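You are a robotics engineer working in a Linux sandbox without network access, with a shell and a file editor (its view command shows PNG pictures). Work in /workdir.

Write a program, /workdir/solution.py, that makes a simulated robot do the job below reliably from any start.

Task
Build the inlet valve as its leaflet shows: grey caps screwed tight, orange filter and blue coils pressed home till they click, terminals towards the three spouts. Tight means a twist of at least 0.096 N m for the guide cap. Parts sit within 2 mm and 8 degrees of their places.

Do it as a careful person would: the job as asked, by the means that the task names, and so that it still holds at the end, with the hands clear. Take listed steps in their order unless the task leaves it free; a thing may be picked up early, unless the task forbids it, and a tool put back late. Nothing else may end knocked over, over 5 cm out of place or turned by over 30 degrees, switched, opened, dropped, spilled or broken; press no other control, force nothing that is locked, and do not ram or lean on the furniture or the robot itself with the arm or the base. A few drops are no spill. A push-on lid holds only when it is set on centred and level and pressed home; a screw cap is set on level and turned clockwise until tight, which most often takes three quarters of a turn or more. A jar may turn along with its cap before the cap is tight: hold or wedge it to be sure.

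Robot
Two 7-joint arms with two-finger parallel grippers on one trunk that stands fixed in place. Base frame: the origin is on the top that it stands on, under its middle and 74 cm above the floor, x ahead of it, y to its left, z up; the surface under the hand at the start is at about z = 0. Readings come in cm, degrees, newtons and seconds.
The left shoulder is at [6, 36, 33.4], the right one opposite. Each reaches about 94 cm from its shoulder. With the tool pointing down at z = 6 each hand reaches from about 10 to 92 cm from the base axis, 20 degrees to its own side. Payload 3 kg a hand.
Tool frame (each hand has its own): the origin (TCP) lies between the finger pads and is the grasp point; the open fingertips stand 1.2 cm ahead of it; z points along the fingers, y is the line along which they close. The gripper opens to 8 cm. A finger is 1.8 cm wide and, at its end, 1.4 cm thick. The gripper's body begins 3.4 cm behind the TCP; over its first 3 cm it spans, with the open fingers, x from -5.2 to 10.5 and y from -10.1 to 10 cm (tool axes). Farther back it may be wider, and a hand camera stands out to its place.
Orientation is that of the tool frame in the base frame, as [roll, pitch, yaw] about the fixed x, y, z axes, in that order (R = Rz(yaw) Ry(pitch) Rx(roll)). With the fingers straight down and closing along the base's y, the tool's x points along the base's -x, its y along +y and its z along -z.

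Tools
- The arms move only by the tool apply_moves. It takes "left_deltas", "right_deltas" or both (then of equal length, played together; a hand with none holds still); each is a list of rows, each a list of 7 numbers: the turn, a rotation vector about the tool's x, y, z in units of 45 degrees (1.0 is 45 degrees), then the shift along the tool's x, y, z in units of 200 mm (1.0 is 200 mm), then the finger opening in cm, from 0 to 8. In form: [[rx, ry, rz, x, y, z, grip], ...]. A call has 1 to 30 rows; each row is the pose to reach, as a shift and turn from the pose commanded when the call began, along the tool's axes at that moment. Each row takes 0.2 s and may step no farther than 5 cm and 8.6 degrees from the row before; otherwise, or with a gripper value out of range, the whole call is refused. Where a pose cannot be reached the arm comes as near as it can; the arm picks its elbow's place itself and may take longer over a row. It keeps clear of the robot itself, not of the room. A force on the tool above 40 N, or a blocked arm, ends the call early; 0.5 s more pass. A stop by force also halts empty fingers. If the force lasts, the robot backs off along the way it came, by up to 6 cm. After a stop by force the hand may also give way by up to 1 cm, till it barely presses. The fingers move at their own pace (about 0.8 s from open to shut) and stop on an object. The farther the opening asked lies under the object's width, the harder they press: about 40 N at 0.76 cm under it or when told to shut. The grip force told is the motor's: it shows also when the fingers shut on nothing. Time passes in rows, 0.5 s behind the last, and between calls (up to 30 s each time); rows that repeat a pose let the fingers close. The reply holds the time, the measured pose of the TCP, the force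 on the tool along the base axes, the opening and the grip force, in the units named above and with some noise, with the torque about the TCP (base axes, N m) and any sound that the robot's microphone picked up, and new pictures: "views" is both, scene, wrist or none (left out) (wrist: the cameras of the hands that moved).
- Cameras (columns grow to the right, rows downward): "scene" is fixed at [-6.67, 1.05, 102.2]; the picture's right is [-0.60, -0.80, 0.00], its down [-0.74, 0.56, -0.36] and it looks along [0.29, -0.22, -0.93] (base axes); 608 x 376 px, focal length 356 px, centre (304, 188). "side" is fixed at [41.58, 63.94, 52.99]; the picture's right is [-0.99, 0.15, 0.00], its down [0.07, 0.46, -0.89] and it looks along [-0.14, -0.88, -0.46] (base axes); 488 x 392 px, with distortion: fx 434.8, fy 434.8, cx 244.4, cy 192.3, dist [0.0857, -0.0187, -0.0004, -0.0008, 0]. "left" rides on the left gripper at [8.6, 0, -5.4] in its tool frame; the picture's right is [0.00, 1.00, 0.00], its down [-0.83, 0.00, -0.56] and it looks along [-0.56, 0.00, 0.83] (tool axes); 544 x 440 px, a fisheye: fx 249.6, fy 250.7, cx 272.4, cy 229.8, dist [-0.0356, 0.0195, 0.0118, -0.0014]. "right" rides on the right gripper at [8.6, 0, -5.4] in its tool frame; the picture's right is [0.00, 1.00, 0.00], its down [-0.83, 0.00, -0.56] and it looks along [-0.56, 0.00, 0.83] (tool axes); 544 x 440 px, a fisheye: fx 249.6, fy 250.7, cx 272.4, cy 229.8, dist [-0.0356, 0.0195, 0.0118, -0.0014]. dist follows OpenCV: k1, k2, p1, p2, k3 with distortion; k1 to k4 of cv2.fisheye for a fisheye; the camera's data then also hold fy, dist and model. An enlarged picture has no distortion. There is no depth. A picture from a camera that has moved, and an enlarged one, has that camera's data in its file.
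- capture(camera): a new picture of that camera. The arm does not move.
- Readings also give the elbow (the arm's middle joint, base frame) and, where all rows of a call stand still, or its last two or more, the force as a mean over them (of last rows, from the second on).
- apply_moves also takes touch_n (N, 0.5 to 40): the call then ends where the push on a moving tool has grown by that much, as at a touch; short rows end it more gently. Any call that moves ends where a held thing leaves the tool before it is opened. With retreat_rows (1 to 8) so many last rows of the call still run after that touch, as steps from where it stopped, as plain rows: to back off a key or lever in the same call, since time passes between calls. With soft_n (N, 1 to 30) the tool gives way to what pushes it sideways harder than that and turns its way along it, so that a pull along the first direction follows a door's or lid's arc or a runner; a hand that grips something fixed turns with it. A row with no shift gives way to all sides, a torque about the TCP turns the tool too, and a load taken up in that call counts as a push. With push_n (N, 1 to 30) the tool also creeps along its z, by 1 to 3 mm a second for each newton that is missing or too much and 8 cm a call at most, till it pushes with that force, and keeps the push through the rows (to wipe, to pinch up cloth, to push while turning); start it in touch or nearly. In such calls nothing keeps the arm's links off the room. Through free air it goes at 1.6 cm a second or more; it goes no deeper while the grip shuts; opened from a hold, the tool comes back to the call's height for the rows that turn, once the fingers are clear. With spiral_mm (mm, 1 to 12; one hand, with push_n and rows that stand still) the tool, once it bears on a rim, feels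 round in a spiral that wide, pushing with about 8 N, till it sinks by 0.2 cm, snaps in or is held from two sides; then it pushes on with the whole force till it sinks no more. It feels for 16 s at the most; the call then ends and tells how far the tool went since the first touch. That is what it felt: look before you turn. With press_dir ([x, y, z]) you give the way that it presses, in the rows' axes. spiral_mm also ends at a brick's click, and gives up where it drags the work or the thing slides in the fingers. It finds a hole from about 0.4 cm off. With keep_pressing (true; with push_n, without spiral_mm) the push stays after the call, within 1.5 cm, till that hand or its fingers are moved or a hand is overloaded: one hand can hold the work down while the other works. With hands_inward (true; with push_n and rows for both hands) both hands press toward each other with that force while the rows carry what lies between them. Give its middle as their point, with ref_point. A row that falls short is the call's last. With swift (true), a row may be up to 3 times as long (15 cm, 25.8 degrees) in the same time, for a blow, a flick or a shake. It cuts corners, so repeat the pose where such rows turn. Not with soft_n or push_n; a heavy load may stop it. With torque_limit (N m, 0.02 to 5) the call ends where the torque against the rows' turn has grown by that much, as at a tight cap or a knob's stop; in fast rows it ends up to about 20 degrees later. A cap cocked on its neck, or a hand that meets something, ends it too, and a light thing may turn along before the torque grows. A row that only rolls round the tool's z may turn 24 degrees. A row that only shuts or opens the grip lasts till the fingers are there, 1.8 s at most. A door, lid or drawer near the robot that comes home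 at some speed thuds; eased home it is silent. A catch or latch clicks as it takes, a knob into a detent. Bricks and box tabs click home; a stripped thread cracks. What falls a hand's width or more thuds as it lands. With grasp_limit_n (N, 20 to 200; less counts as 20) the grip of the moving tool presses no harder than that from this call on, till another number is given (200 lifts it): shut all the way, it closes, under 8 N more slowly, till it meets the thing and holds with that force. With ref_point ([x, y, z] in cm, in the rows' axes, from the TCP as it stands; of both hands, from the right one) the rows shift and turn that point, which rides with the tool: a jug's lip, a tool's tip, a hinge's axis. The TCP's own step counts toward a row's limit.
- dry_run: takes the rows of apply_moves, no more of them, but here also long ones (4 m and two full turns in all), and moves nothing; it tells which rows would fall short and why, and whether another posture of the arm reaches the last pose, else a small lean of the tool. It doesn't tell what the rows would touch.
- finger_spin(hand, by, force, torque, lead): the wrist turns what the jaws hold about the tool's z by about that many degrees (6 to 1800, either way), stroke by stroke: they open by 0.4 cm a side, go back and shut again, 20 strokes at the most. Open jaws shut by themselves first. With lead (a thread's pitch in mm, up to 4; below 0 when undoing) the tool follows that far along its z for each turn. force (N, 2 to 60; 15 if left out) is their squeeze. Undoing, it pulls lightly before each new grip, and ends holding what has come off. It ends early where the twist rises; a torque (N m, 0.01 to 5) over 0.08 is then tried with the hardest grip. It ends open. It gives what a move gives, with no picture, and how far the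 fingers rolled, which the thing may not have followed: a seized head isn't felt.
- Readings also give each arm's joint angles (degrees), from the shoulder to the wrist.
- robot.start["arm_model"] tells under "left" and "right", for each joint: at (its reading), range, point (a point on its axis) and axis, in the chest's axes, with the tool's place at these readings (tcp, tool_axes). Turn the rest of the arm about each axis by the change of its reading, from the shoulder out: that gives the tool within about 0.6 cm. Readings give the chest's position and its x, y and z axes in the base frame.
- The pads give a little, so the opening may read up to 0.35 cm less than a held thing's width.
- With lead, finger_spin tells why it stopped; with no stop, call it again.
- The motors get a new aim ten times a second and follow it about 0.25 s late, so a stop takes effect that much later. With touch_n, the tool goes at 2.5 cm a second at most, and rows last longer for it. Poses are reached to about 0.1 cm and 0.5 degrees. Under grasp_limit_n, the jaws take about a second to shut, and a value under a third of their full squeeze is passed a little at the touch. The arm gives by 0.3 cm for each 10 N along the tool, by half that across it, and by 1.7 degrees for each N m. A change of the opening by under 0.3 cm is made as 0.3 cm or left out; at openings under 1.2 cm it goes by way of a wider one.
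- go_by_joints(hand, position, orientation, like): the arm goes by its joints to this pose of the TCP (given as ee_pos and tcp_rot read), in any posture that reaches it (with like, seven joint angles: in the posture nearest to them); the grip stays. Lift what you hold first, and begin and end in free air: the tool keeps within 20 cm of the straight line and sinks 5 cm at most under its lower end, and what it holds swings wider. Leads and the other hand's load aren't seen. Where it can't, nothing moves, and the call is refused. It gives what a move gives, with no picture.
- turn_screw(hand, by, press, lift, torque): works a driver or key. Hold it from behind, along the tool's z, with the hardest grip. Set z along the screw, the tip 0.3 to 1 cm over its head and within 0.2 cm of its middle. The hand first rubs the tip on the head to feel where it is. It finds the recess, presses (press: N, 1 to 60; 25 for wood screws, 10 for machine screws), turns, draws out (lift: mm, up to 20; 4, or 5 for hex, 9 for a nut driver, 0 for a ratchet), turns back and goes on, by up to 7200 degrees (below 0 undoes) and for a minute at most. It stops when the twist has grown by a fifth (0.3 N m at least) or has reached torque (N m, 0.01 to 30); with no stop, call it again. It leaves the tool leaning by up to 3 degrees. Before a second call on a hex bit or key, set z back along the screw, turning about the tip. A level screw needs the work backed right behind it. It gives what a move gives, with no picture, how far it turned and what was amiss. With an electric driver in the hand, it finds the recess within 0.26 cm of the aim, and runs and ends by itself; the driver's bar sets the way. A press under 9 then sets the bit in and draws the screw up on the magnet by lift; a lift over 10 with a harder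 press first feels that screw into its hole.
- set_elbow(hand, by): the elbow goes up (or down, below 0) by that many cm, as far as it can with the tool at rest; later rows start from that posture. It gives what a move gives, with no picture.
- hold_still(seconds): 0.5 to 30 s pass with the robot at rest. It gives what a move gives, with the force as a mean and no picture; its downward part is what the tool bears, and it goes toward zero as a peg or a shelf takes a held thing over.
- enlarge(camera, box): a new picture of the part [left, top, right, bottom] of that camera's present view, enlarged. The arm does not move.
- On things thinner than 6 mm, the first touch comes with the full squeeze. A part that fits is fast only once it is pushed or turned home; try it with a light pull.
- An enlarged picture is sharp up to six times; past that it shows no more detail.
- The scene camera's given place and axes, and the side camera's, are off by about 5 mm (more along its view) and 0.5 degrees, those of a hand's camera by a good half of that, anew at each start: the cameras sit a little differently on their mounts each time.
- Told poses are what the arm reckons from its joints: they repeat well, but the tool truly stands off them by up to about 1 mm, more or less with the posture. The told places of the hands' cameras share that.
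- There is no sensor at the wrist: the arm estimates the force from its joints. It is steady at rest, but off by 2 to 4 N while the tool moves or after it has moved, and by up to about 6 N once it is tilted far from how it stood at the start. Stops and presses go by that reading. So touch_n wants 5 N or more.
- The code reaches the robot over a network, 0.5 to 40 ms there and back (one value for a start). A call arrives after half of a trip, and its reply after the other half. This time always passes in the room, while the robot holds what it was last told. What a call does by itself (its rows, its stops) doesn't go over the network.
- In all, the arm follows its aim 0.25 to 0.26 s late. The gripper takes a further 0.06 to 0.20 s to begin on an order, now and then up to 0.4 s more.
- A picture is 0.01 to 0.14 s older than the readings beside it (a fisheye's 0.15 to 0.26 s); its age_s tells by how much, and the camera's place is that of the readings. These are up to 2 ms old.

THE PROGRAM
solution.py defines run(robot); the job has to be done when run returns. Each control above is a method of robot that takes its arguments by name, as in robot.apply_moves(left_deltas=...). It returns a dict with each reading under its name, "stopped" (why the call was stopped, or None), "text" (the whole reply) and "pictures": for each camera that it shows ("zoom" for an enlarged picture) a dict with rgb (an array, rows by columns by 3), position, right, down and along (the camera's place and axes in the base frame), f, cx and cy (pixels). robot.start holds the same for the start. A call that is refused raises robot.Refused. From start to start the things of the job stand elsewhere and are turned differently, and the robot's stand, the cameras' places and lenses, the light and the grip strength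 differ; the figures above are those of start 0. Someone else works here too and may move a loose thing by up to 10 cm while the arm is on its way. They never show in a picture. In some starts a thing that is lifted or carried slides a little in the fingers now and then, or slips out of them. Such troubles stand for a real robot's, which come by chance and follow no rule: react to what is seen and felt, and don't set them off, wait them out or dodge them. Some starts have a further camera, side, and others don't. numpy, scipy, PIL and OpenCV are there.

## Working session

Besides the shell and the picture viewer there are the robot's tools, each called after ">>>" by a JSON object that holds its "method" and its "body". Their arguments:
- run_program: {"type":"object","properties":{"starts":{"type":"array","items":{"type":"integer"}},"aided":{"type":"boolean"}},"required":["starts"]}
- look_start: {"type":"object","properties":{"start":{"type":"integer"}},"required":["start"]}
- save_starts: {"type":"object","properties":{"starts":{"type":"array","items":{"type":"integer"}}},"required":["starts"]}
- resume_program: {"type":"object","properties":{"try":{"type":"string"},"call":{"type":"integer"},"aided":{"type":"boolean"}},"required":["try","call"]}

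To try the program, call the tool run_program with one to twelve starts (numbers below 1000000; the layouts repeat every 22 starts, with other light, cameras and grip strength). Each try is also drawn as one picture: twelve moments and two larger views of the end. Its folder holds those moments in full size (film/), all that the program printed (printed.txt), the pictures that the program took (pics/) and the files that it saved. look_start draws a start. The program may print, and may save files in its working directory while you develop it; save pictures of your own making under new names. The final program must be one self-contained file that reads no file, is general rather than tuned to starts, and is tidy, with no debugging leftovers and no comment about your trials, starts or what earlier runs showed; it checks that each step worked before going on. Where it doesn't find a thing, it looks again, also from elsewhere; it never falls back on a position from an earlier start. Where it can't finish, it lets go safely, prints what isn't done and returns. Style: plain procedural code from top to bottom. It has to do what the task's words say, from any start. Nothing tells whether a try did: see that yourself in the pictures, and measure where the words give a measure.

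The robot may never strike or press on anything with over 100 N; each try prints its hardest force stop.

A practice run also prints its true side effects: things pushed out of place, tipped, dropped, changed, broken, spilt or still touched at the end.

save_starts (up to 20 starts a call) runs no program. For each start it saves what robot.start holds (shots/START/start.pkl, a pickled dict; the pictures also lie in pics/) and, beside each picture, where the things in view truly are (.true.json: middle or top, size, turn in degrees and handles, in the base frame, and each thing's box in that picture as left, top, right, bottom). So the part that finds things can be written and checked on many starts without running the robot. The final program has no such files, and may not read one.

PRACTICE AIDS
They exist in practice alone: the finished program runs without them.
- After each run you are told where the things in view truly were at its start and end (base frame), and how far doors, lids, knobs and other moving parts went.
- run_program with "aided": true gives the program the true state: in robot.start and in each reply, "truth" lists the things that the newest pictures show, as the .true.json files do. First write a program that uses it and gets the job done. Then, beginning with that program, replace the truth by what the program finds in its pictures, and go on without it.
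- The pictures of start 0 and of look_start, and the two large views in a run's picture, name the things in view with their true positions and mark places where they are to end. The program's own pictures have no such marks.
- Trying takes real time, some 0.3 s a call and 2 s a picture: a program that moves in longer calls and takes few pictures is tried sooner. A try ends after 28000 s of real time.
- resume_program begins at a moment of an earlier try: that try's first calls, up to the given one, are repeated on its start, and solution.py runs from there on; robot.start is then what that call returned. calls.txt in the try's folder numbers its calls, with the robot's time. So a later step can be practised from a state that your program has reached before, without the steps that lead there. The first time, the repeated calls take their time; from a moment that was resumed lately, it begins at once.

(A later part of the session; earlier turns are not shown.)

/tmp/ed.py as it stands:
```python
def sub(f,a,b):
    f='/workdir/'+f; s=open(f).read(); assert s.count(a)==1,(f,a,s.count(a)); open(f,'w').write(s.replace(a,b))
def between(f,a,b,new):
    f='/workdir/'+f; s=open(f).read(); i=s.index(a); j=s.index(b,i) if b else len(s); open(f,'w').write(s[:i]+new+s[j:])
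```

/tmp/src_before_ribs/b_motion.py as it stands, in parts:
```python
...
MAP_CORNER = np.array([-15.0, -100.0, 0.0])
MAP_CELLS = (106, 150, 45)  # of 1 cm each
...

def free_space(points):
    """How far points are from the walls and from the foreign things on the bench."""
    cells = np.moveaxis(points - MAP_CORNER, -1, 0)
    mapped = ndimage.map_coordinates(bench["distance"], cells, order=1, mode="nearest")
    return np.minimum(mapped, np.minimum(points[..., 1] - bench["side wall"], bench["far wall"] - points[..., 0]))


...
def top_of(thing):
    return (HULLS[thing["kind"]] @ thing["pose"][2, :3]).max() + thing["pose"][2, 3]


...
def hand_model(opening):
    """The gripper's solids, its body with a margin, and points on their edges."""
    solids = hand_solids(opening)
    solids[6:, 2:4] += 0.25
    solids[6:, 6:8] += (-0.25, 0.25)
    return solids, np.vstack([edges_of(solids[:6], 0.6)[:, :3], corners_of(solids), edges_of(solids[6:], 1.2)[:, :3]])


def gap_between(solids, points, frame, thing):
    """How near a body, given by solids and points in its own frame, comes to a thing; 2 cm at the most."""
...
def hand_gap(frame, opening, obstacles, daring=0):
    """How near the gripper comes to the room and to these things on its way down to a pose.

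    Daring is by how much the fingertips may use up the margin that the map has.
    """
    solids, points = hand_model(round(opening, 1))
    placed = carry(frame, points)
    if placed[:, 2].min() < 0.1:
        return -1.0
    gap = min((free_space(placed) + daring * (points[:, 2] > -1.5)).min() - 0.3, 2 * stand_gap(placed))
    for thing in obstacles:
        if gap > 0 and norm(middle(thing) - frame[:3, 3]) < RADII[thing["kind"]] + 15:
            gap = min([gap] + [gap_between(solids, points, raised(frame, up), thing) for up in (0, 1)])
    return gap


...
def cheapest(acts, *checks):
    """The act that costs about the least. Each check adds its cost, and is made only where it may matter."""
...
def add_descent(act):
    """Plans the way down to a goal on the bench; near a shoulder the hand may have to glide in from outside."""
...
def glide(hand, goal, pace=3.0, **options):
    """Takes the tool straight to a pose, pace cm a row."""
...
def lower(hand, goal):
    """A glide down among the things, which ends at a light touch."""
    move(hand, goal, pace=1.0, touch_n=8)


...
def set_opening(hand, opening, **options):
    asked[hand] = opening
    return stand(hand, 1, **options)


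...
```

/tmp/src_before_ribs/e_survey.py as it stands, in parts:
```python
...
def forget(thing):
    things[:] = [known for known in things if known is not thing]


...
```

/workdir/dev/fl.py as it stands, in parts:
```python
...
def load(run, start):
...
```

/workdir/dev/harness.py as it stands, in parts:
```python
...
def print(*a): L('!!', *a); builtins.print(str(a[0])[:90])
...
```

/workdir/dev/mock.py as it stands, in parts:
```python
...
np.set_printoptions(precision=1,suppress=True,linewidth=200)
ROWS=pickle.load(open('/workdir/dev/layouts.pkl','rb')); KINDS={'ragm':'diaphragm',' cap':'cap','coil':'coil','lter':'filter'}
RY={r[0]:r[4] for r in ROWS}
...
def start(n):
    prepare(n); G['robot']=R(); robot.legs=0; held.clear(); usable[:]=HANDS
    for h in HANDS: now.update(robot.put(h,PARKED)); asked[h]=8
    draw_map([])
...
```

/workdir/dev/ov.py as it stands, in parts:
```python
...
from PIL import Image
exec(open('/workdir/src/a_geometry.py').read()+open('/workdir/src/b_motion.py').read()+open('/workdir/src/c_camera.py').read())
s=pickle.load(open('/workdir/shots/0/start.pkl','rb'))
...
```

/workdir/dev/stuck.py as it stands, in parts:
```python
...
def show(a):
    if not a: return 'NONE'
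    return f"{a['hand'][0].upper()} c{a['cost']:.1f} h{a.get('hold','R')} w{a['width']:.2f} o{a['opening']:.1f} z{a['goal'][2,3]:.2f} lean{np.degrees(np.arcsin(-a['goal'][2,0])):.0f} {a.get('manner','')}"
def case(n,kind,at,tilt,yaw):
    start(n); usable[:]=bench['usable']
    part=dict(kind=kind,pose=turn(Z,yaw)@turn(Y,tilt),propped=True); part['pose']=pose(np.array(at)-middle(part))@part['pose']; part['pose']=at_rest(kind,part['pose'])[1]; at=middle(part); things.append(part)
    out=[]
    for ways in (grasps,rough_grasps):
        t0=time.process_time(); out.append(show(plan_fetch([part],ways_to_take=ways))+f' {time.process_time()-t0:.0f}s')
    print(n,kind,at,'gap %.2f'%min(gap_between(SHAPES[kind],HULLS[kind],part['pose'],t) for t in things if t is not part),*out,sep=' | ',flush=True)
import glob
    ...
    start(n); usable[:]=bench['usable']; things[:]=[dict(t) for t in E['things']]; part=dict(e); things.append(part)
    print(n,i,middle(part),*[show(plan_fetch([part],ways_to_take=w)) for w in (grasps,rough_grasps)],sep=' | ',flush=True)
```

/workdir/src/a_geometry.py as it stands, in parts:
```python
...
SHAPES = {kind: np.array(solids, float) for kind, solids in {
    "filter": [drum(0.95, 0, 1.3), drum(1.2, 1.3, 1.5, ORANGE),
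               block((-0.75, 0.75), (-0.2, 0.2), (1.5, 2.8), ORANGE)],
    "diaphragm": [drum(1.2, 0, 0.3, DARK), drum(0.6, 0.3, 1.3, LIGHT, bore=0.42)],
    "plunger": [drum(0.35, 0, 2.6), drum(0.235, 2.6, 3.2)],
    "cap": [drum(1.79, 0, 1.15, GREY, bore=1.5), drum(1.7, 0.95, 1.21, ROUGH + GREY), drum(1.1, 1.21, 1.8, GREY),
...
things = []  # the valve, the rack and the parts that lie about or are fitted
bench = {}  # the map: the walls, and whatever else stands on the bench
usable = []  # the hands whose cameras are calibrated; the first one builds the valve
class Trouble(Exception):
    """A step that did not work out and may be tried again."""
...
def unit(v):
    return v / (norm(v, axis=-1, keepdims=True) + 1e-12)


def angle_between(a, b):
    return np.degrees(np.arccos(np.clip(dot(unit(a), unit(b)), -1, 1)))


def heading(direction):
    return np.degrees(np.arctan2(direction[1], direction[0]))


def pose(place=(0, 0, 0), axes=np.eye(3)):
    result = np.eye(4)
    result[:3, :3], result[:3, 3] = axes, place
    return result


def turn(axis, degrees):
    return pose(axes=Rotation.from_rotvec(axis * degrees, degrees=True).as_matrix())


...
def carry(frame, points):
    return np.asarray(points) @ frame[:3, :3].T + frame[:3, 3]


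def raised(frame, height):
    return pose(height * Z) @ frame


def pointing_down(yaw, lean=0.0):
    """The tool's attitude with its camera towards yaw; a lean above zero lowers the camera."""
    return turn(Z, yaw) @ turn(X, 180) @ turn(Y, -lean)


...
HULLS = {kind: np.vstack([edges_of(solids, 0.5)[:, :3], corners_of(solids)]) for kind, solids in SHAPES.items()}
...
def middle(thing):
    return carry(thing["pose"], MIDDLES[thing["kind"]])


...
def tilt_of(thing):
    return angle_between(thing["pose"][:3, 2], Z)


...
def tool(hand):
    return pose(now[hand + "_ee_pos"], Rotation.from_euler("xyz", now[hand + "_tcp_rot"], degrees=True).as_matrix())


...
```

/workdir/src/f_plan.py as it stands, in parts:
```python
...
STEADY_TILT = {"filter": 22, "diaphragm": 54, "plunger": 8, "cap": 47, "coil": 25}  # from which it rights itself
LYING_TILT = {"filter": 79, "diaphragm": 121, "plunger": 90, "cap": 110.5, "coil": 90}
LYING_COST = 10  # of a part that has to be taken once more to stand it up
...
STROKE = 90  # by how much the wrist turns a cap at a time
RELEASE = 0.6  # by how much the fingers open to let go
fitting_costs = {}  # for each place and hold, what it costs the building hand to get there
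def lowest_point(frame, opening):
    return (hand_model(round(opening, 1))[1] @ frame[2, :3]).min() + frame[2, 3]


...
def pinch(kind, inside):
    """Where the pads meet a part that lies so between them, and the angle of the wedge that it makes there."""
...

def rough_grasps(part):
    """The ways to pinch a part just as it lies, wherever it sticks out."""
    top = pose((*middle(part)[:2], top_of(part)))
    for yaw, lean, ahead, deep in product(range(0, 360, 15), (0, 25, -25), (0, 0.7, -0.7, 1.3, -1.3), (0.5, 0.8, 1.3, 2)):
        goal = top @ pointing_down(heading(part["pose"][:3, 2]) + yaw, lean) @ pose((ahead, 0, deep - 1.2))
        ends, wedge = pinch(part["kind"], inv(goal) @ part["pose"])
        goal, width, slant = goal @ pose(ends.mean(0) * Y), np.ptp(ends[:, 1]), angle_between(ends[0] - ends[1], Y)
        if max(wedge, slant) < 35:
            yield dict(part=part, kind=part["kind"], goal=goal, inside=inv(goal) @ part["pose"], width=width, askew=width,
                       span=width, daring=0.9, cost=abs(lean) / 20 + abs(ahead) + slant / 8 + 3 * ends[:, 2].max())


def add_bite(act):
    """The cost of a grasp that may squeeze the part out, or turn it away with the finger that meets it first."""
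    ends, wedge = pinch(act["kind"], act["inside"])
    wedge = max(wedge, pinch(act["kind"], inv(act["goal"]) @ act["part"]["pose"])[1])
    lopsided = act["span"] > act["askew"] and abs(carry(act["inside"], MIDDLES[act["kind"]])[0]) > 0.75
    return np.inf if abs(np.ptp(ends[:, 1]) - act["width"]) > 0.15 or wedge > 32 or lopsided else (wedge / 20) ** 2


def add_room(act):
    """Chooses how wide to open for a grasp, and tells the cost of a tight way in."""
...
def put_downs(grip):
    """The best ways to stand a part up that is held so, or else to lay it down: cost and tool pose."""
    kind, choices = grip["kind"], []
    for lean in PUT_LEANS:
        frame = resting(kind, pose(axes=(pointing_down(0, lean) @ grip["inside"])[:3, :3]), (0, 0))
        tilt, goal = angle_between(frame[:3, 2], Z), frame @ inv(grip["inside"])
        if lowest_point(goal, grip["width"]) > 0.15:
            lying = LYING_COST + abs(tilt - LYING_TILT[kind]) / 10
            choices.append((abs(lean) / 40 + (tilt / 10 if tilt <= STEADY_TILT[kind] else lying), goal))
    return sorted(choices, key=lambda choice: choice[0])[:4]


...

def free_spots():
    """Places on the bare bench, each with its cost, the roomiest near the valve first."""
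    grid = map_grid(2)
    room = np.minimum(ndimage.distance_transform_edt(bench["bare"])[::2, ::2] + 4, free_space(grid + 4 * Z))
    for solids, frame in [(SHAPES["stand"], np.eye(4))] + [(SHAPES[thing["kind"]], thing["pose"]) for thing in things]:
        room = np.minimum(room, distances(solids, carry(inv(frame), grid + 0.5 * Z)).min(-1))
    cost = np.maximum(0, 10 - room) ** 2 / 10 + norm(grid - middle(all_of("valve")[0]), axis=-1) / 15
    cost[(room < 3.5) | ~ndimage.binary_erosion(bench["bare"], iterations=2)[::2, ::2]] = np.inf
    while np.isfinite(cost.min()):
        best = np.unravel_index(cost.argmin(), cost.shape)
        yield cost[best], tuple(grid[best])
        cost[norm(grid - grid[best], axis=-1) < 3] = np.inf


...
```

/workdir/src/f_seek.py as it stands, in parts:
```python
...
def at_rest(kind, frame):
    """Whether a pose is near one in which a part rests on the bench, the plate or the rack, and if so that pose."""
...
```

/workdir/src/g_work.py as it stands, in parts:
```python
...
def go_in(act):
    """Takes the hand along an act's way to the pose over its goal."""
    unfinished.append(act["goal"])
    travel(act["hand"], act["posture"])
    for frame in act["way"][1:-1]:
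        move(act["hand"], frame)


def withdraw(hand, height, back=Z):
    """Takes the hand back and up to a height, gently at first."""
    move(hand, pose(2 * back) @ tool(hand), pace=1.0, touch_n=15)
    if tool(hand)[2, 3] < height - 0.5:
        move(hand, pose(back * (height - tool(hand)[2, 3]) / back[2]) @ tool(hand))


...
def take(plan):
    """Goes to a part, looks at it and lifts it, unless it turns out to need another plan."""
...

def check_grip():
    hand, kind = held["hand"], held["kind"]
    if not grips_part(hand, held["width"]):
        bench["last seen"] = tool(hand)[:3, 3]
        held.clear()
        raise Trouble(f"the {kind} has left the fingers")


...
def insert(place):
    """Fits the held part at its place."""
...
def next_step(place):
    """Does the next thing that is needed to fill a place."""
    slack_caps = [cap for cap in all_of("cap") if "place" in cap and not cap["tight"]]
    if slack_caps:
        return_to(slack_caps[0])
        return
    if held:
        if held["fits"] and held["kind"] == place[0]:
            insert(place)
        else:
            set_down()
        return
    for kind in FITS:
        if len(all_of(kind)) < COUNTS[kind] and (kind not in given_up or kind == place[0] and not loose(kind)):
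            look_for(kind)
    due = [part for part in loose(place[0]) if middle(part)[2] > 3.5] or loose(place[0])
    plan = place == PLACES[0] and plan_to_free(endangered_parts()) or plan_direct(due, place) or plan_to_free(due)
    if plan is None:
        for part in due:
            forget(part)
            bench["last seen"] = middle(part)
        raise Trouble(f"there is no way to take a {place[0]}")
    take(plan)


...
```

```bash
cd /workdir && cat > /tmp/st2.py <<'EOF'
import sys; sys.path.insert(0,'/workdir/dev')
from mock import *
def case(n,kind,at,tilt,yaw):
    start(n); usable[:]=bench['usable']
    part=dict(kind=kind,pose=turn(Z,yaw)@turn(Y,tilt),propped=True); part['pose']=pose(np.array(at)-middle(part))@part['pose']; part['pose']=at_rest(kind,part['pose'])[1]; at=middle(part); things.append(part)
    G=list(rough_grasps(part)); print(kind,at,len(G),'long',sum(g['width']>2 for g in G))
    for g in G:
        if g['width']>2:
            g['hand']=usable[0]
            others=[t for t in things if t is not part]
            print('  ',g['goal'][:3,3].round(2),g['goal'][:3,0].round(2),'w%.2f'%g['width'],'bite',add_bite(g),'room',add_room(g),'gap %.2f'%hand_gap(g['goal'],g['width']+0.6,others,0.9),'self %.2f'%gap_between(*hand_model(round(g["width"] + 0.3, 1)), g['goal'], part), len(put_downs(g)))
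case(4,'plunger',(25.5,-23.5,0.35),90,90); case(4,'plunger',(29.5,-3.0,0.35),90,0)
EOF
OMP_NUM_THREADS=1 python /tmp/st2.py | cut -c1-200 | head -70
```

```text
plunger [ 25.5 -23.5   0.3] 442 long 246
   [ 25.4 -23.6   1.4] [-0.7  0.7  0. ] w2.19 bite 2.36509624738714 room inf gap -0.43 self -0.03 4
   [ 25.4 -23.6   1.1] [-0.7  0.7  0. ] w2.19 bite 2.36509624738714 room inf gap -1.00 self 0.01 1
   [ 25.4 -23.6   0.6] [-0.7  0.7  0. ] w2.19 bite 2.36509624738714 room inf gap -1.00 self -0.04 0
   [ 25.4 -23.6  -0.1] [-0.7  0.7  0. ] w2.19 bite 2.36509624738714 room inf gap -1.00 self -0.06 0
   [ 25.2 -23.5   1. ] [-0.6  0.6 -0.4] w2.33 bite 0.1625999786022365 room inf gap -1.00 self -0.05 4
   [ 25.4 -23.7   0.6] [-0.6  0.6 -0.4] w2.33 bite 0.1625999786022365 room inf gap -1.00 self -0.05 0
   [ 25.6 -23.9  -0.1] [-0.6  0.6 -0.4] w2.33 bite 0.1625999786022365 room inf gap -1.00 self 0.14 0
   [ 25.6 -23.8   1.3] [-0.6  0.6  0.4] w2.09 bite 2.362051998701814 room inf gap -1.00 self 0.01 4
   [ 25.5 -23.5   1.4] [-0.9  0.5  0. ] w3.04 bite 0.2229497733255616 room inf gap -0.43 self 0.13 3
   [ 25.5 -23.5   1.1] [-0.9  0.5  0. ] w3.04 bite 0.2229497733255616 room inf gap -1.00 self 0.13 0
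   [ 25.5 -23.5   0.6] [-0.9  0.5  0. ] w3.04 bite 0.2229497733255616 room inf gap -1.00 self 0.13 0
   [ 25.5 -23.5  -0.1] [-0.9  0.5  0. ] w3.04 bite 0.2229497733255616 room inf gap -1.00 self 0.12 0
   [ 25.2 -23.4   1.3] [-0.8  0.5 -0.4] w3.04 bite 0.6021627277990188 room inf gap -1.00 self 0.13 4
   [ 25.3 -23.4   1. ] [-0.8  0.5 -0.4] w3.04 bite 0.2229497733255616 room inf gap -1.00 self 0.13 1
   [ 25.5 -23.6   0.6] [-0.8  0.5 -0.4] w3.04 bite 0.2229497733255616 room inf gap -1.00 self 0.13 0
   [ 25.8 -23.7  -0.1] [-0.8  0.5 -0.4] w3.04 bite 0.2229497733255616 room inf gap -1.00 self 0.13 0
   [ 25.7 -23.7   1.3] [-0.8  0.5  0.4] w3.01 bite 1.3166624402471274 room inf gap -1.00 self 0.13 4
   [ 25.6 -23.6   1. ] [-0.8  0.5  0.4] w3.04 bite 0.22294977332556348 room inf gap -1.00 self 0.13 0
   [ 25.4 -23.5   0.6] [-0.8  0.5  0.4] w3.04 bite 0.22294977332556348 room inf gap -1.00 self 0.13 0
   [ 25.2 -23.4  -0.1] [-0.8  0.5  0.4] w3.04 bite 0.22294977332556348 room inf gap -1.00 self 0.14 0
   [ 26.2 -24.2   1. ] [-0.8  0.5  0.4] w2.58 bite 2.367990467883264 room inf gap -1.00 self 0.04 4
   [ 26.1 -24.1   0.7] [-0.8  0.5  0.4] w2.57 bite 2.367990467883264 room inf gap -1.00 self 0.04 4
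   [ 25.9 -24.    0.3] [-0.8  0.5  0.4] w2.57 bite 2.367990467883264 room inf gap -1.00 self 0.06 0
   [ 25.6 -23.9  -0.4] [-0.8  0.5  0.4] w2.57 bite 2.367990467883264 room inf gap -1.00 self 0.03 0
   [ 25.5 -23.5   1.4] [-1.   0.3  0. ] w3.22 bite 0.3167134364330674 room inf gap -0.48 self 0.14 0
   [ 25.5 -23.5   1.1] [-1.   0.3  0. ] w3.22 bite 0.3167134364330674 room inf gap -1.00 self 0.14 0
   [ 25.5 -23.5   0.6] [-1.   0.3  0. ] w3.22 bite 0.3167134364330674 room inf gap -1.00 self 0.14 0
   [ 25.5 -23.5  -0.1] [-1.   0.3  0. ] w3.22 bite 0.3167134364330674 room inf gap -1.00 self 0.14 0
   [ 25.2 -23.4   1.3] [-0.9  0.2 -0.4] w3.22 bite 0.3167134364330674 room inf gap -1.00 self 0.14 4
   [ 25.3 -23.5   1. ] [-0.9  0.2 -0.4] w3.22 bite 0.3167134364330674 room inf gap -1.00 self 0.14 0
   [ 25.5 -23.5   0.6] [-0.9  0.2 -0.4] w3.22 bite 0.3167134364330674 room inf gap -1.00 self 0.14 0
   [ 25.8 -23.6  -0.1] [-0.9  0.2 -0.4] w3.22 bite 0.3167134364330674 room inf gap -1.00 self 0.13 0
   [ 24.6 -23.3   1. ] [-0.9  0.2 -0.4] w3.23 bite 0.3167134364330674 room inf gap -1.00 self 0.14 4
   [ 24.7 -23.3   0.7] [-0.9  0.2 -0.4] w3.22 bite 0.3167134364330674 room inf gap -1.00 self 0.14 1
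   [ 24.9 -23.4   0.3] [-0.9  0.2 -0.4] w3.22 bite 0.3167134364330674 room inf gap -1.00 self 0.14 0
   [ 25.2 -23.4  -0.4] [-0.9  0.2 -0.4] w3.22 bite 0.3167134364330674 room inf gap -1.00 self 0.14 0
   [ 25.8 -23.6   1.3] [-0.9  0.2  0.4] w3.22 bite 0.3167134364330656 room inf gap -1.00 self 0.14 3
   [ 25.7 -23.6   1. ] [-0.9  0.2  0.4] w3.22 bite 0.3167134364330656 room inf gap -1.00 self 0.14 0
   [ 25.5 -23.5   0.6] [-0.9  0.2  0.4] w3.22 bite 0.3167134364330656 room inf gap -1.00 self 0.14 0
   [ 25.2 -23.4  -0.1] [-0.9  0.2  0.4] w3.22 bite 0.3167134364330656 room inf gap -1.00 self 0.14 0
   [ 26.4 -23.8   1. ] [-0.9  0.2  0.4] w3.23 bite 0.3167134364330656 room inf gap -1.00 self 0.13 4
   [ 26.3 -23.7   0.7] [-0.9  0.2  0.4] w3.22 bite 0.3167134364330656 room inf gap -1.00 self 0.13 0
   [ 26.1 -23.7   0.3] [-0.9  0.2  0.4] w3.22 bite 0.3167134364330656 room inf gap -1.00 self 0.13 0
   [ 25.8 -23.6  -0.4] [-0.9  0.2  0.4] w3.22 bite 0.3167134364330656 room inf gap -1.00 self 0.13 0
   [ 25.5 -23.5   1.4] [-1.  0.  0.] w3.19 bite 3.2827337286895503e-11 room inf gap -0.55 self 0.15 0
   [ 25.5 -23.5   1.1] [-1.  0.  0.] w3.19 bite 3.2827337286895503e-11 room inf gap -1.00 self 0.15 0
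   [ 25.5 -23.5   0.6] [-1.  0.  0.] w3.19 bite 3.2827337286895503e-11 room inf gap -1.00 self 0.15 0
   [ 25.5 -23.5  -0.1] [-1.  0.  0.] w3.19 bite 3.2827337286895503e-11 room inf gap -1.00 self 0.15 0
   [ 24.8 -23.5   1.4] [-1.  0.  0.] w3.19 bite 3.2827337286895503e-11 room 3.6631308732663994 gap 0.14 self 0.15 0
   [ 24.8 -23.5   1.1] [-1.  0.  0.] w3.19 bite 3.2827337286895503e-11 room inf gap -1.00 self 0.15 0
   [ 24.8 -23.5   0.6] [-1.  0.  0.] w3.19 bite 3.2827337286895503e-11 room inf gap -1.00 self 0.15 0
   [ 24.8 -23.5  -0.1] [-1.  0.  0.] w3.19 bite 3.2827337286895503e-11 room inf gap -1.00 self 0.15 0
   [ 26.2 -23.5   1.4] [-1.  0.  0.] w3.19 bite 3.2827337286895503e-11 room inf gap -0.51 self 0.15 0
   [ 26.2 -23.5   1.1] [-1.  0.  0.] w3.19 bite 3.2827337286895503e-11 room inf gap -1.00 self 0.15 0
   [ 26.2 -23.5   0.6] [-1.  0.  0.] w3.19 bite 3.2827337286895503e-11 room inf gap -1.00 self 0.15 0
   [ 26.2 -23.5  -0.1] [-1.  0.  0.] w3.19 bite 3.2827337286895503e-11 room inf gap -1.00 self 0.15 0
   [ 25.2 -23.5   1.3] [-0.9  0.  -0.4] w3.19 bite 3.2827337286895503e-11 room inf gap -1.00 self 0.15 0
   [ 25.3 -23.5   1. ] [-0.9  0.  -0.4] w3.19 bite 3.2827337286895503e-11 room inf gap -1.00 self 0.15 0
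   [ 25.5 -23.5   0.6] [-0.9  0.  -0.4] w3.19 bite 3.2827337286895503e-11 room inf gap -1.00 self 0.15 0
   [ 25.8 -23.5  -0.1] [-0.9  0.  -0.4] w3.19 bite 3.2827337286895503e-11 room inf gap -1.00 self 0.15 0
   [ 24.6 -23.5   1. ] [-0.9  0.  -0.4] w3.19 bite 3.2827337286895503e-11 room inf gap -1.00 self 0.15 0
   [ 24.7 -23.5   0.7] [-0.9  0.  -0.4] w3.19 bite 3.2827337286895503e-11 room inf gap -1.00 self 0.15 0
   [ 24.9 -23.5   0.3] [-0.9  0.  -0.4] w3.19 bite 3.2827337286895503e-11 room inf gap -1.00 self 0.15 0
   [ 25.2 -23.5  -0.4] [-0.9  0.  -0.4] w3.19 bite 3.2827337286895503e-11 room inf gap -1.00 self 0.15 0
   [ 25.8 -23.5   1.6] [-0.9  0.  -0.4] w3.19 bite 3.2827337286895503e-11 room inf gap -0.63 self 0.15 0
   [ 26.  -23.5   1.3] [-0.9  0.  -0.4] w3.19 bite 3.2827337286895503e-11 room inf gap -1.00 self 0.15 0
   [ 26.2 -23.5   0.8] [-0.9  0.  -0.4] w3.19 bite 3.2827337286895503e-11 room inf gap -1.00 self 0.15 0
   [ 26.5 -23.5   0.2] [-0.9  0.  -0.4] w3.19 bite 3.2827337286895503e-11 room inf gap -1.00 self 0.15 0
   [ 25.8 -23.5   1.3] [-0.9  0.   0.4] w3.19 bite 3.2827337286895503e-11 room inf gap -1.00 self 0.15 0Traceback (most recent call last):
  File "/tmp/st2.py", line 12, in <module>
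    case(4,'plunger',(25.5,-23.5,0.35),90,90); case(4,'plunger',(29.5,-3.0,0.35),90,0)
    ~~~~^^^^^^^^^^^^^^^^^^^^^^^^^^^^^^^^^^^^^
  File "/tmp/st2.py", line 11, in case
    print('  ',g['goal'][:3,3].round(2),g['goal'][:3,0].round(2),'w%.2f'%g['width'],'bite',add_bite(g),'room',add_room(g),'gap %.2f'%hand_gap(g['goal'],g['width']+0.6,others,0.9),'self %.2f'%gap_between(*hand_model(round(g["width"] + 0.3, 1)), g['goal'], part), len(put_downs(g)))
    ~~~~~^^^^^^^^^^^^^^^^^^^^^^^^^^^^^^^^^^^^^^^^^^^^^^^^^^^^^^^^^^^^^^^^^^^^^^^^^^^^^^^^^^^^^^^^^^^^^^^^^^^^^^^^^^^^^^^^^^^^^^^^^^^^^^^^^^^^^^^^^^^^^^^^^^^^^^^^^^^^^^^^^^^^^^^^^^^^^^^^^^^^^^^^^^^^^^^^^^^^^^^^^^^^^^^^^^^^^^^^^^^^^^^^^^^^^^^^^^^^^^^^^^^^^^^^^^^^^^^^^^^^^^^^^^^^^^^
BrokenPipeError: [Errno 32] Broken pipe
```

```bash
cd /workdir && python - <<'EOF'
exec(open('/workdir/dev/ed.py').read())
sub('src/f_plan.py','''        if lowest_point(goal, grip["width"]) > 0.15:
            lying = LYING_COST + abs(tilt - LYING_TILT[kind]) / 10
            choices.append((abs(lean) / 40 + (tilt / 10 if tilt <= STEADY_TILT[kind] else lying), goal))
''','''        drop = max(0, 0.15 - lowest_point(goal, grip["width"]))
        if tilt <= STEADY_TILT[kind] and not drop:
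            choices.append((abs(lean) / 40 + tilt / 10, goal))
        elif tilt > STEADY_TILT[kind] and drop < 0.3:
            choices.append((abs(lean) / 40 + LYING_COST + abs(tilt - LYING_TILT[kind]) / 10 + 10 * drop, raised(goal, drop)))
''')
EOF
OMP_NUM_THREADS=1 timeout 570 python dev/stuck.py 2>&1 | cut -c1-200; python - <<'EOF'
import json,glob
t=json.load(open(glob.glob('/workdir/shots/4/pics/*scene.true.json')[0]))
print([x for x in (t if isinstance(t,list) else t.get('things',t)) if 'leaf' in x['name']])
EOF
sed -n '/^def draw_map/,/^def /p' src/e_survey.py
```

```text
3 | diaphragm | [ 28.8 -24.    1.8] | gap -0.16 | NONE 3s | L c19.5 hR w2.15 o2.8 z2.39 lean-0  7s
20 | diaphragm | [ 49.5 -23.1   1.2] | gap 2.00 | NONE 0s | NONE 6s
4 | plunger | [33.7 -1.7  1.5] | gap -0.01 | L c15.6 h0 w0.70 o1.7 z2.62 lean-0 (np.float64(89.09142509979723), 0, 0, (0, 0), (0, 0), True) 5s | L c17.3 hR w3.19 o4.8 z2.55 lean-0  5s
14 | plunger | [ 26.1 -26.8   1.3] | gap -0.03 | L c18.6 h0 w0.70 o1.7 z2.44 lean-0 (np.float64(58.22999987531132), 0, 0, (0, 0.65), (0, 0), True) 6s | L c20.5 hR w0.68 o2.3 z2.37 lean-0  6s
15 | plunger | [ 26.5 -21.1   1. ] | gap -0.59 | NONE 3s | NONE 5s
19 | diaphragm | [ 27.1 -19.6   2.4] | gap -0.04 | L c7.2 h0 w1.20 o2.2 z3.50 lean-0 (np.float64(268.84450509804674), 0, 0, (0, 0.65), (0, 0), False) 1s | L c9.3 hR w1.16 o1.8 z2.42 lean-0  4s
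21 | diaphragm | [ 23.7 -17.    2.2] | gap -0.32 | NONE 3s | L c20.4 hR w0.69 o2.3 z4.26 lean-25  10s
21 | diaphragm | [ 23.7 -17.    2.2] | gap -0.34 | NONE 4s | NONE 14s
21 | diaphragm | [ 23.7 -17.    2.2] | gap -0.26 | NONE 3s | NONE 13s
21 | diaphragm | [ 23.7 -17.    2.2] | gap -0.05 | NONE 3s | L c28.4 hR w0.37 o1.0 z4.26 lean25  12s
4 | plunger | [ 25.5 -23.5   0.3] | gap -0.00 | NONE 2s | L c20.1 hR w3.19 o3.8 z1.35 lean-0  5s
4 | plunger | [29.5 -3.   0.3] | gap 0.19 | NONE 3s | L c16.5 hR w3.19 o4.2 z1.35 lean-0  4s
4 | plunger | [ 49.7 -23.    0.3] | gap 2.00 | NONE 1s | NONE 4s
4 | plunger | [ 29.5 -58.6   0.3] | gap 2.00 | NONE 1s | NONE 4s
4 | plunger | [ 28.  -21.    1.3] | gap -0.02 | NONE 7s | NONE 6s
4 | plunger | [ 27.5 -22.5   1.3] | gap -0.04 | NONE 9s | NONE 7s
041 cases
0 | 3 | [ 35.1 -22.5   0.3] | NONE | NONE
4 | 7 | [ 50.2 -24.2   0.3] | NONE | NONE
11 | 14 | [ 34.1 -27.7   1.8] | NONE | NONE
14 | 26 | [ 33.6 -26.2   1.4] | NONE | NONE
20 | 11 | [ 34.8 -26.8   1.3] | NONE | NONE
12 | 11 | [ 42.9 -22.8   0.3] | NONE | L c20.1 hR w0.69 o1.7 z1.38 lean-0 
15 | 4 | [ 37.2 -21.2   0.3] | R c6.4 h0 w0.70 o2.3 z1.61 lean30 (np.float64(0.7613205885243607), 0, 30, (0, -0.65), (0, 0), False) | R c14.6 hR w0.69 o2.3 z1.36 lean-0 
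[{'name': 'valve leaflet', 'centre': [60.8, -23.4, 13.3], 'size': [42.0, 19.3, 26.5], 'yaw': -95.0, 'tilt': 0, 'foot_top_z': [0.0, 26.5], 'box': [144, 294, 375, 376]}]
def draw_map(views):
    """Carves the room above the bench by the rays that reach it, and sets the walls where the bench ends."""
    grid, fine, heights = map_grid(1), map_grid(0.2)[::5], bench["heights"]
    for view in views:
        bare = cv2.morphologyEx((colour_map(view, BENCH) > 0.7).astype(np.uint8), cv2.MORPH_OPEN, np.ones((3, 3)))
        _, labels, stats, _ = cv2.connectedComponentsWithStats(bare, connectivity=4)
        bare = bare * (stats[:, cv2.CC_STAT_AREA] > 600)[labels]
        seen = sample(cv2.erode(bare, np.ones((3, 3))), pixels(view, fine)) > 0
        bench["bare"] |= seen[:, ::5]
        near = fine[0, :, 1] > view["told"][1, 3] - 40
        bench["side edge"] = fine[0, near & (seen.sum(0) > 15), 1].min(initial=bench["side edge"])
        passed = cv2.erode(cv2.dilate(painted_over(bare, view, things, 9), np.ones((5, 5))), np.ones((9, 9)))
        for height in range(TALLEST):
            heights[(sample(passed, pixels(view, grid + height * Z)) > 0) & (heights > height)] = height
    # Rays also pass under the sides of a slanted board, so each thing is taken to be as tall there as further in.
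    inside = heights * (grid[..., 1] > bench["side edge"] + 4)
    heights = np.maximum(heights, ndimage.maximum_filter1d(inside, 17) * (inside > 1))
    bench["distance"] = ndimage.distance_transform_edt(heights[..., None] <= np.arange(MAP_CELLS[2])) - 0.5
    arms = np.vstack([balls_at(hand, posture)[0] for hand in HANDS for posture in (joints_of(hand), PARKED)])
    taken = [carry(thing["pose"], HULLS[thing["kind"]])[:, 1].min() - 0.2 for thing in things]
    bench["side wall"] = min(bench["side edge"], arms[:, 1].min() - 5, *taken)
    bench["far wall"] = grid[bench["bare"].sum(1) > 10, 0, 0].max(initial=arms[:, 0].max() + 8)


def attempted(step, *arguments):
```

```bash
cd /workdir && cat > /tmp/st3.py <<'EOF'
import sys; sys.path.insert(0,'/workdir/dev')
from mock import *
start(4)
print(bench['heights'][60:76,74:79].T)
for z in (0.2,1,2,4,6,8,12): print(z,free_space(np.array([(x,-24.2,z) for x in range(46,54)],float)).round(1))
EOF
python /tmp/st3.py; ls shots/4/pics; python - <<'EOF'
from PIL import Image
import glob
a=[Image.open(f) for f in sorted(glob.glob('/workdir/shots/4/pics/*.png'))]
W=sum(i.width for i in a); m=Image.new('RGB',(W,max(i.height for i in a))); x=0
for i in a: m.paste(i,(x,0)); x+=i.width
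m.save('/workdir/v/a.png')
EOF
```

```text
[[ 0  0  0  0  0  0  4  7 10 14 17 20 24 27 28 28]
 [ 0  0  0  0  0  0  4  7 10 14 17 20 24 26 28 28]
 [ 0  0  0  0  0  0  3  7 10 13 17 20 23 26 28 28]
 [ 0  0  0  0  0  0  3  6 10 13 16 20 23 25 27 28]
 [ 0  0  0  0  0  0  3  6 10 13 16 19 22 24 26 28]]
0.2 [ 4.5  3.5  2.5  1.5  0.5 -0.5 -0.5 -0.5]
1 [ 4.5  3.5  2.5  1.5  0.5 -0.5 -0.5 -0.5]
2 [ 4.5  3.5  2.5  1.5  0.5 -0.5 -0.5 -0.5]
4 [ 4.5  3.5  2.5  1.5  0.5 -0.5 -0.5 -0.5]
6 [ 4.6  3.6  2.7  1.7  0.9  0.5 -0.5 -0.5]
8 [ 5.3  4.5  3.5  2.5  1.5  0.5 -0.5 -0.5]
12 [6.6 5.6 4.6 3.6 2.7 1.7 0.9 0.5]
000_left.json
000_left.png
000_left.true.json
000_right.json
000_right.png
000_right.true.json
000_scene.json
000_scene.png
000_scene.true.json
000_side.json
000_side.png
000_side.true.json
```

View /workdir/v/a.png

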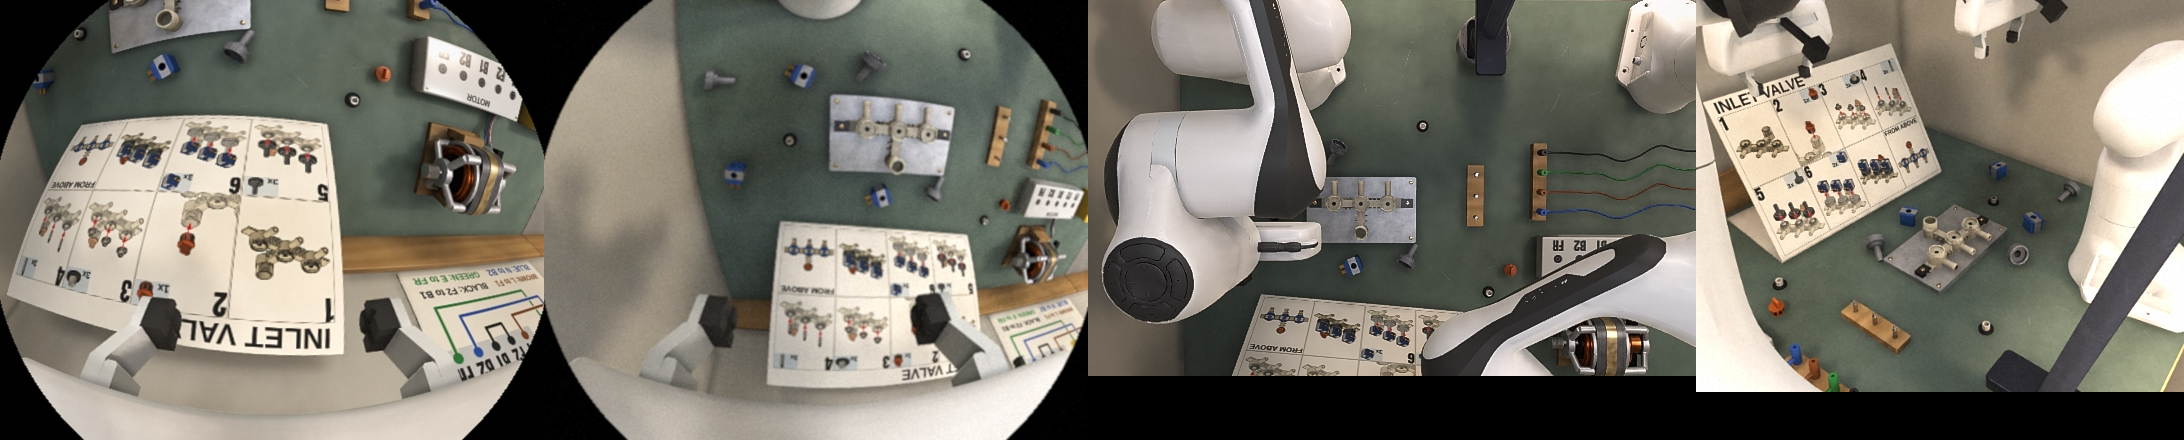

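```bash
cd /workdir && python - <<'EOF'
exec(open('/workdir/dev/ed.py').read())
sub('src/b_motion.py','''def free_space(points):
    """How far points are from the walls and from the foreign things on the bench."""
    cells = np.moveaxis(points - MAP_CORNER, -1, 0)
    mapped = ndimage.map_coordinates(bench["distance"], cells, order=1, mode="nearest")
''','''def free_space(points, daring=0):
    """How far points are from the walls and from the foreign things on the bench.

    The map makes things larger than they are; daring is how much of that margin is used up.
    """
    cells = np.moveaxis(points - MAP_CORNER, -1, 0)
    mapped = ndimage.map_coordinates(bench["distance"], cells, order=1, mode="nearest") + daring
''')
sub('src/b_motion.py','''    """How near the gripper comes to the room and to these things on its way down to a pose.

    Daring is by how much the fingertips may use up the margin that the map has.
    """
''','''    """How near the gripper comes to the room and to these things on its way down to a pose."""
''')
sub('src/b_motion.py','''min((free_space(placed) + daring * (points[:, 2] > -1.5)).min() - 0.3, 2''','''min(free_space(placed, daring * np.where(points[:, 2] > -1.5, 0.5, 1)).min() - 0.3, 2''')
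sub('src/e_survey.py','''    bench["distance"] = ndimage.distance_transform_edt(heights[..., None] <= np.arange(MAP_CELLS[2])) - 0.5
''','''    free = heights[..., None] <= np.arange(MAP_CELLS[2])
    bench["distance"] = np.where(free, ndimage.distance_transform_edt(free) - 0.5, 0.5 - ndimage.distance_transform_edt(~free))
''')
between('src/f_plan.py','def rough_grasps(part):','def add_bite(act):','''def rough_grasps(part):
    """The ways to pinch a part just as it lies, wherever it sticks out."""
    top = pose((*middle(part)[:2], top_of(part))) @ turn(Z, heading(part["pose"][:3, 2]))
    for yaw, lean, ahead, deep in product(range(0, 360, 15), (0, 25, -25), (0, 0.7, -0.7, 1.3, -1.3, 1.8, -1.8), (0.5, 0.8, 1.3, 2)):
        goal = top @ pointing_down(yaw, lean) @ pose((ahead, 0, deep - 1.2))
        ends, wedge = pinch(part["kind"], inv(goal) @ part["pose"])
        goal, width, slant = goal @ pose(ends.mean(0) * Y), np.ptp(ends[:, 1]), angle_between(ends[0] - ends[1], Y)
        for daring in (0, 2) if max(wedge, slant) < 35 and lowest_point(goal, width) > 0.1 else ():
            yield dict(part=part, kind=part["kind"], goal=goal, inside=inv(goal) @ part["pose"], width=width, askew=width,
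                       span=width, daring=daring, cost=abs(lean) / 20 + abs(ahead) + slant / 8 + 3 * (ends[:, 2].max() + daring))


''')
sub('src/f_plan.py','''def free_spots():''','''def plan_drag(parts):
    """The act that sets the shut fingertips on top of one of these parts and draws it out of its corner."""
    acts = []
    for part, away in product(parts, range(0, 360, 30)):
        kind, others = part["kind"], [thing for thing in things if thing is not part]
        hull, shift = carry(part["pose"], HULLS[kind]), DRAG * turn(Z, heading(part["pose"][:3, 2]) + away)[:3, 0]
        tops = hull[hull[:, 2] > top_of(part) - 0.1]
        if all(gap_between(SHAPES[kind], HULLS[kind], pose(share * shift + 0.4 * Z) @ part["pose"], thing) > 0
               for thing in others for share in (0.3, 0.6, 1)) and free_space(hull + shift, 1).min() > 0:
            top, rolling = tops[(tops @ shift).argmax()], (kind == "plunger") * abs(np.sin(np.radians(away)))
            room = min(hand_gap(pose(top + shift) @ pointing_down(yaw), 4, others) for yaw in (0, 90))
            for yaw, behind in product(range(0, 360, 15), (0.9, 0.4, 0)):
                goal = pose(top + (0.5 - behind) * unit(shift)) @ pointing_down(yaw) @ pose(-1.2 * Z)
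                acts += [dict(cost=6 * rolling - 2 * min(room, 1) - 2 * behind + (hand != usable[0]), hand=hand, part=part,
                              others=others, goal=goal, shift=shift, opening=0.0) for hand in usable]

    def add_gap(act):
        gap = min(hand_gap(pose(share * act["shift"]) @ act["goal"], 0, act["others"], 1) for share in (0, 0.5, 1))
        return 8 * max(0, 0.5 - gap) if gap > 0.1 else np.inf

    return cheapest(acts, add_gap, add_descent)


def free_spots():''')
sub('src/f_plan.py','''RELEASE = 0.6 ''','''DRAG = 3  # how far a part is drawn out of a corner
RELEASE = 0.6 ''')
sub('src/g_work.py','''def check_grip():''','''def drag(act):
    """Draws a part along with the shut fingertips; it then has to be found again."""
    hand, part = act["hand"], act["part"]
    forget(part)
    bench["last seen"] = middle(part) + act["shift"]
    set_opening(hand, 0.0)
    go_in(act)
    lower(hand, raised(act["goal"], 0.8))
    if glide(hand, raised(act["goal"], -0.3), pace=0.15, touch_n=6)["stopped"]:
        glide(hand, pose(act["shift"]) @ tool(hand), pace=0.3, push_n=6)
    withdraw(hand, act["way"][-2][2, 3])


def check_grip():''')
sub('src/g_work.py','''    if plan is None:
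        for part in due:
            forget(part)
            bench["last seen"] = middle(part)
        raise Trouble(f"there is no way to take a {place[0]}")
    take(plan)
''','''    if plan:
        take(plan)
        return
    act = plan_drag([part for part in due if tilt_of(part) > 15])
    if act:
        drag(act)
        return
    for part in due:
        forget(part)
        bench["last seen"] = middle(part)
    raise Trouble(f"there is no way to take a {place[0]}")
''')
EOF
python - <<'EOF'
s=open('/workdir/dev/stuck.py').read()
s=s.replace("    print(n,kind,at,'gap","    out.append(showd(part))\n    print(n,kind,at,'gap").replace("for w in (grasps,rough_grasps)],sep","for w in (grasps,rough_grasps)],showd(part),sep")
s=s.replace("def case(","def showd(part):\n    t0=time.process_time(); a=plan_drag([part])\n    return (f\"DRAG c{a['cost']:.1f} {a['goal'][:3,3]} {a['shift']}\" if a else 'nodrag')+f' {time.process_time()-t0:.0f}s'\ndef case(",1)
s=s.replace("{a.get('manner','')}","d{a.get('daring')}")
open('/workdir/dev/stuck.py','w').write(s)
EOF
grep -n "draw_map" dev/mock.py; OMP_NUM_THREADS=1 timeout 570 python dev/stuck.py 2>&1 | cut -c1-220
```

```text
47:    draw_map([])
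3 | diaphragm | [ 28.8 -24.    1.8] | gap -0.16 | NONE 1s | L c19.5 hR w2.15 o2.8 z2.39 lean-0 d0 6s | DRAG c-1.3 [ 28.9 -24.1   4.4] [-2.8  1.1  0. ] 1s
20 | diaphragm | [ 49.5 -23.1   1.2] | gap 2.00 | NONE 0s | NONE 5s | nodrag 1s
4 | plunger | [33.7 -1.7  1.5] | gap -0.01 | L c15.6 h0 w0.70 o1.7 z2.62 lean-0 dNone 3s | L c17.3 hR w3.19 o4.8 z2.55 lean-0 d0 4s | DRAG c4.3 [33.6 -2.5  3. ] [ 2.6 -1.5  0. ] 1s
14 | plunger | [ 26.1 -26.8   1.3] | gap -0.03 | L c18.6 h0 w0.70 o1.7 z2.44 lean-0 dNone 4s | L c20.5 hR w0.68 o2.3 z2.37 lean-0 d0 7s | DRAG c9.0 [ 26.6 -26.2   2.8] [-1.4  2.6  0. ] 3s
15 | plunger | [ 26.5 -21.1   1. ] | gap -0.59 | NONE 2s | NONE 6s | nodrag 0s
19 | diaphragm | [ 27.1 -19.6   2.4] | gap -0.04 | L c7.2 h0 w1.20 o2.2 z3.50 lean-0 dNone 1s | L c9.3 hR w1.16 o1.8 z2.42 lean-0 d0 3s | DRAG c-2.6 [ 27.3 -19.6   4.4] [-2.6 -1.4  0. ] 0s
21 | diaphragm | [ 23.7 -17.    2.2] | gap -0.32 | NONE 2s | L c20.4 hR w0.69 o2.3 z4.26 lean-25 d0 9s | DRAG c1.1 [ 22.9 -17.3   4.5] [-2.1  2.1  0. ] 1s
21 | diaphragm | [ 23.7 -17.    2.2] | gap -0.34 | NONE 2s | NONE 22s | DRAG c3.4 [ 23.5 -17.1   4.5] [-2.1  2.1  0. ] 2s
21 | diaphragm | [ 23.7 -17.    2.2] | gap -0.26 | NONE 2s | NONE 19s | DRAG c1.8 [ 23.7 -16.5   4.5] [-2.9  0.8  0. ] 1s
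21 | diaphragm | [ 23.7 -17.    2.2] | gap -0.05 | NONE 2s | L c28.4 hR w0.37 o1.0 z4.26 lean25 d0 15s | DRAG c-1.3 [ 23.4 -16.8   4.5] [-2.9  0.8  0. ] 0s
4 | plunger | [ 25.5 -23.5   0.3] | gap -0.00 | NONE 2s | L c20.1 hR w3.19 o3.8 z1.35 lean-0 d0 2s | DRAG c12.4 [ 24.8 -22.3   1.8] [-2.6  1.5  0. ] 8s
4 | plunger | [29.5 -3.   0.3] | gap 0.19 | NONE 2s | L c16.5 hR w3.19 o4.2 z1.35 lean-0 d0 1s | DRAG c8.6 [30.9 -3.5  1.8] [ 2.6 -1.5  0. ] 7s
4 | plunger | [ 49.7 -23.    0.3] | gap 2.00 | NONE 0s | NONE 1s | nodrag 1s
4 | plunger | [ 29.5 -58.6   0.3] | gap 2.00 | NONE 0s | NONE 1s | nodrag 2s
4 | plunger | [ 28.  -21.    1.3] | gap -0.02 | NONE 4s | NONE 8s | DRAG c0.1 [ 26.8 -20.9   2.9] [-3.  0.  0.] 0s
4 | plunger | [ 27.5 -22.5   1.3] | gap -0.04 | NONE 7s | L c23.4 hR w0.81 o1.4 z2.37 lean-0 d0 8s | DRAG c6.1 [ 25.5 -22.    2.8] [-2.6  1.5  0. ] 3s
041 cases
0 | 3 | [ 35.1 -22.5   0.3] | NONE | NONE | nodrag 4s
4 | 7 | [ 50.2 -24.2   0.3] | NONE | NONE | nodrag 1s
11 | 14 | [ 34.1 -27.7   1.8] | NONE | NONE | DRAG c0.7 [ 33.9 -26.5   3.6] [ 0.6 -2.9  0. ] 0s
14 | 26 | [ 33.6 -26.2   1.4] | NONE | NONE | DRAG c-0.3 [ 34.5 -27.1   2.8] [ 2.4 -1.8  0. ] 0s
20 | 11 | [ 34.8 -26.8   1.3] | NONE | L c19.4 hR w0.69 o1.3 z2.38 lean-0 d0 | DRAG c-0.4 [ 35.6 -27.7   2.8] [ 1.6 -2.6  0. ] 0s
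12 | 11 | [ 42.9 -22.8   0.3] | NONE | L c20.1 hR w0.69 o1.7 z1.38 lean-0 d0 | nodrag 1s
15 | 4 | [ 37.2 -21.2   0.3] | R c6.4 h0 w0.70 o2.3 z1.61 lean30 dNone | R c14.6 hR w0.69 o2.3 z1.36 lean-0 d0 | DRAG c1.6 [ 37.8 -20.9   1.8] [3. 0. 0.] 1s
```

```bash
cd /workdir && cat > /tmp/st2.py <<'EOF'
import sys; sys.path.insert(0,'/workdir/dev')
from mock import *
def case(n,kind,at,tilt,yaw):
    start(n); usable[:]=bench['usable']
    part=dict(kind=kind,pose=turn(Z,yaw)@turn(Y,tilt),propped=True); part['pose']=pose(np.array(at)-middle(part))@part['pose']; part['pose']=at_rest(kind,part['pose'])[1]; at=middle(part); things.append(part)
    others=[t for t in things if t is not part]
    G=[g for g in rough_grasps(part) if g['daring']]; print(kind,at,len(G),bench['far wall'])
    G.sort(key=lambda g:-hand_gap(g['goal'],g['width']+0.6,others,2))
    for g in G[:6]:
            g['hand']=usable[0]
            print('  ',g['goal'][:3,3].round(2),g['goal'][:3,0].round(2),'w%.2f'%g['width'],'bite',add_bite(g),'room',add_room(g),'gap %.2f'%hand_gap(g['goal'],g['width']+0.6,others,2),'things %.2f'%hand_gap(g['goal'],g['width']+0.6,others,20), len(put_downs(g)), add_descent(g))
case(4,'plunger',(49.7,-23,0.35),90,90); case(20,'diaphragm',(49.5,-23.1,1.2),90,180)
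EOF
OMP_NUM_THREADS=1 python /tmp/st2.py | cut -c1-200
```

```text
plunger [ 49.7 -23.    0.3] 66 73.0
   [ 50.  -23.    1.6] [-0.9  0.  -0.4] w3.19 bite 3.2827337286895503e-11 room inf gap -0.14 things -0.54 4 inf
   [ 49.  -23.    1.4] [-1.  0.  0.] w3.19 bite 3.2827337286895503e-11 room inf gap -1.29 things 2.00 4 inf
   [ 49.7 -23.    1.4] [-1.  0.  0.] w3.19 bite 3.2827337286895503e-11 room inf gap -1.99 things 2.00 4 inf
   [ 49.7 -23.    1.4] [-1.   0.3  0. ] w3.22 bite 0.3167134364330674 room inf gap -2.13 things 2.00 4 inf
   [ 50.  -23.    1.6] [ 0.9 -0.   0.4] w3.19 bite 3.2827337286895503e-11 room inf gap -2.21 things 0.42 4 inf
   [ 49.7 -23.    1.4] [-1.  -0.3  0. ] w3.22 bite 0.11300724271124013 room inf gap -2.48 things 1.92 4 inf
diaphragm [ 49.5 -23.1   1.2] 586 73.0
   [ 48.4 -22.9   1.7] [-0.9  0.2 -0.4] w1.31 bite 1.3512152899928127 room inf gap 0.76 things 0.76 4 0.9529810267399972
   [ 49.  -22.7   2. ] [-0.9  0.2 -0.4] w2.05 bite 0.6210036598306916 room inf gap 0.21 things 1.13 4 inf
   [ 48.9 -23.1   2. ] [-0.9  0.  -0.4] w2.38 bite 0.09189275234933268 room inf gap -0.01 things -0.90 4 inf
   [ 49.6 -23.    2.3] [-0.9  0.2 -0.4] w2.37 bite 0.6259966596347837 room inf gap -0.40 things 0.98 4 inf
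   [ 49.5 -23.1   2.3] [-0.9  0.  -0.4] w2.37 bite 0.09189275234933268 room inf gap -0.65 things -0.66 4 inf
   [ 49.9 -23.1   1.6] [-0.9  0.2 -0.4] w2.37 bite 0.6149118546587359 room inf gap -0.68 things 0.92 4 inf
```

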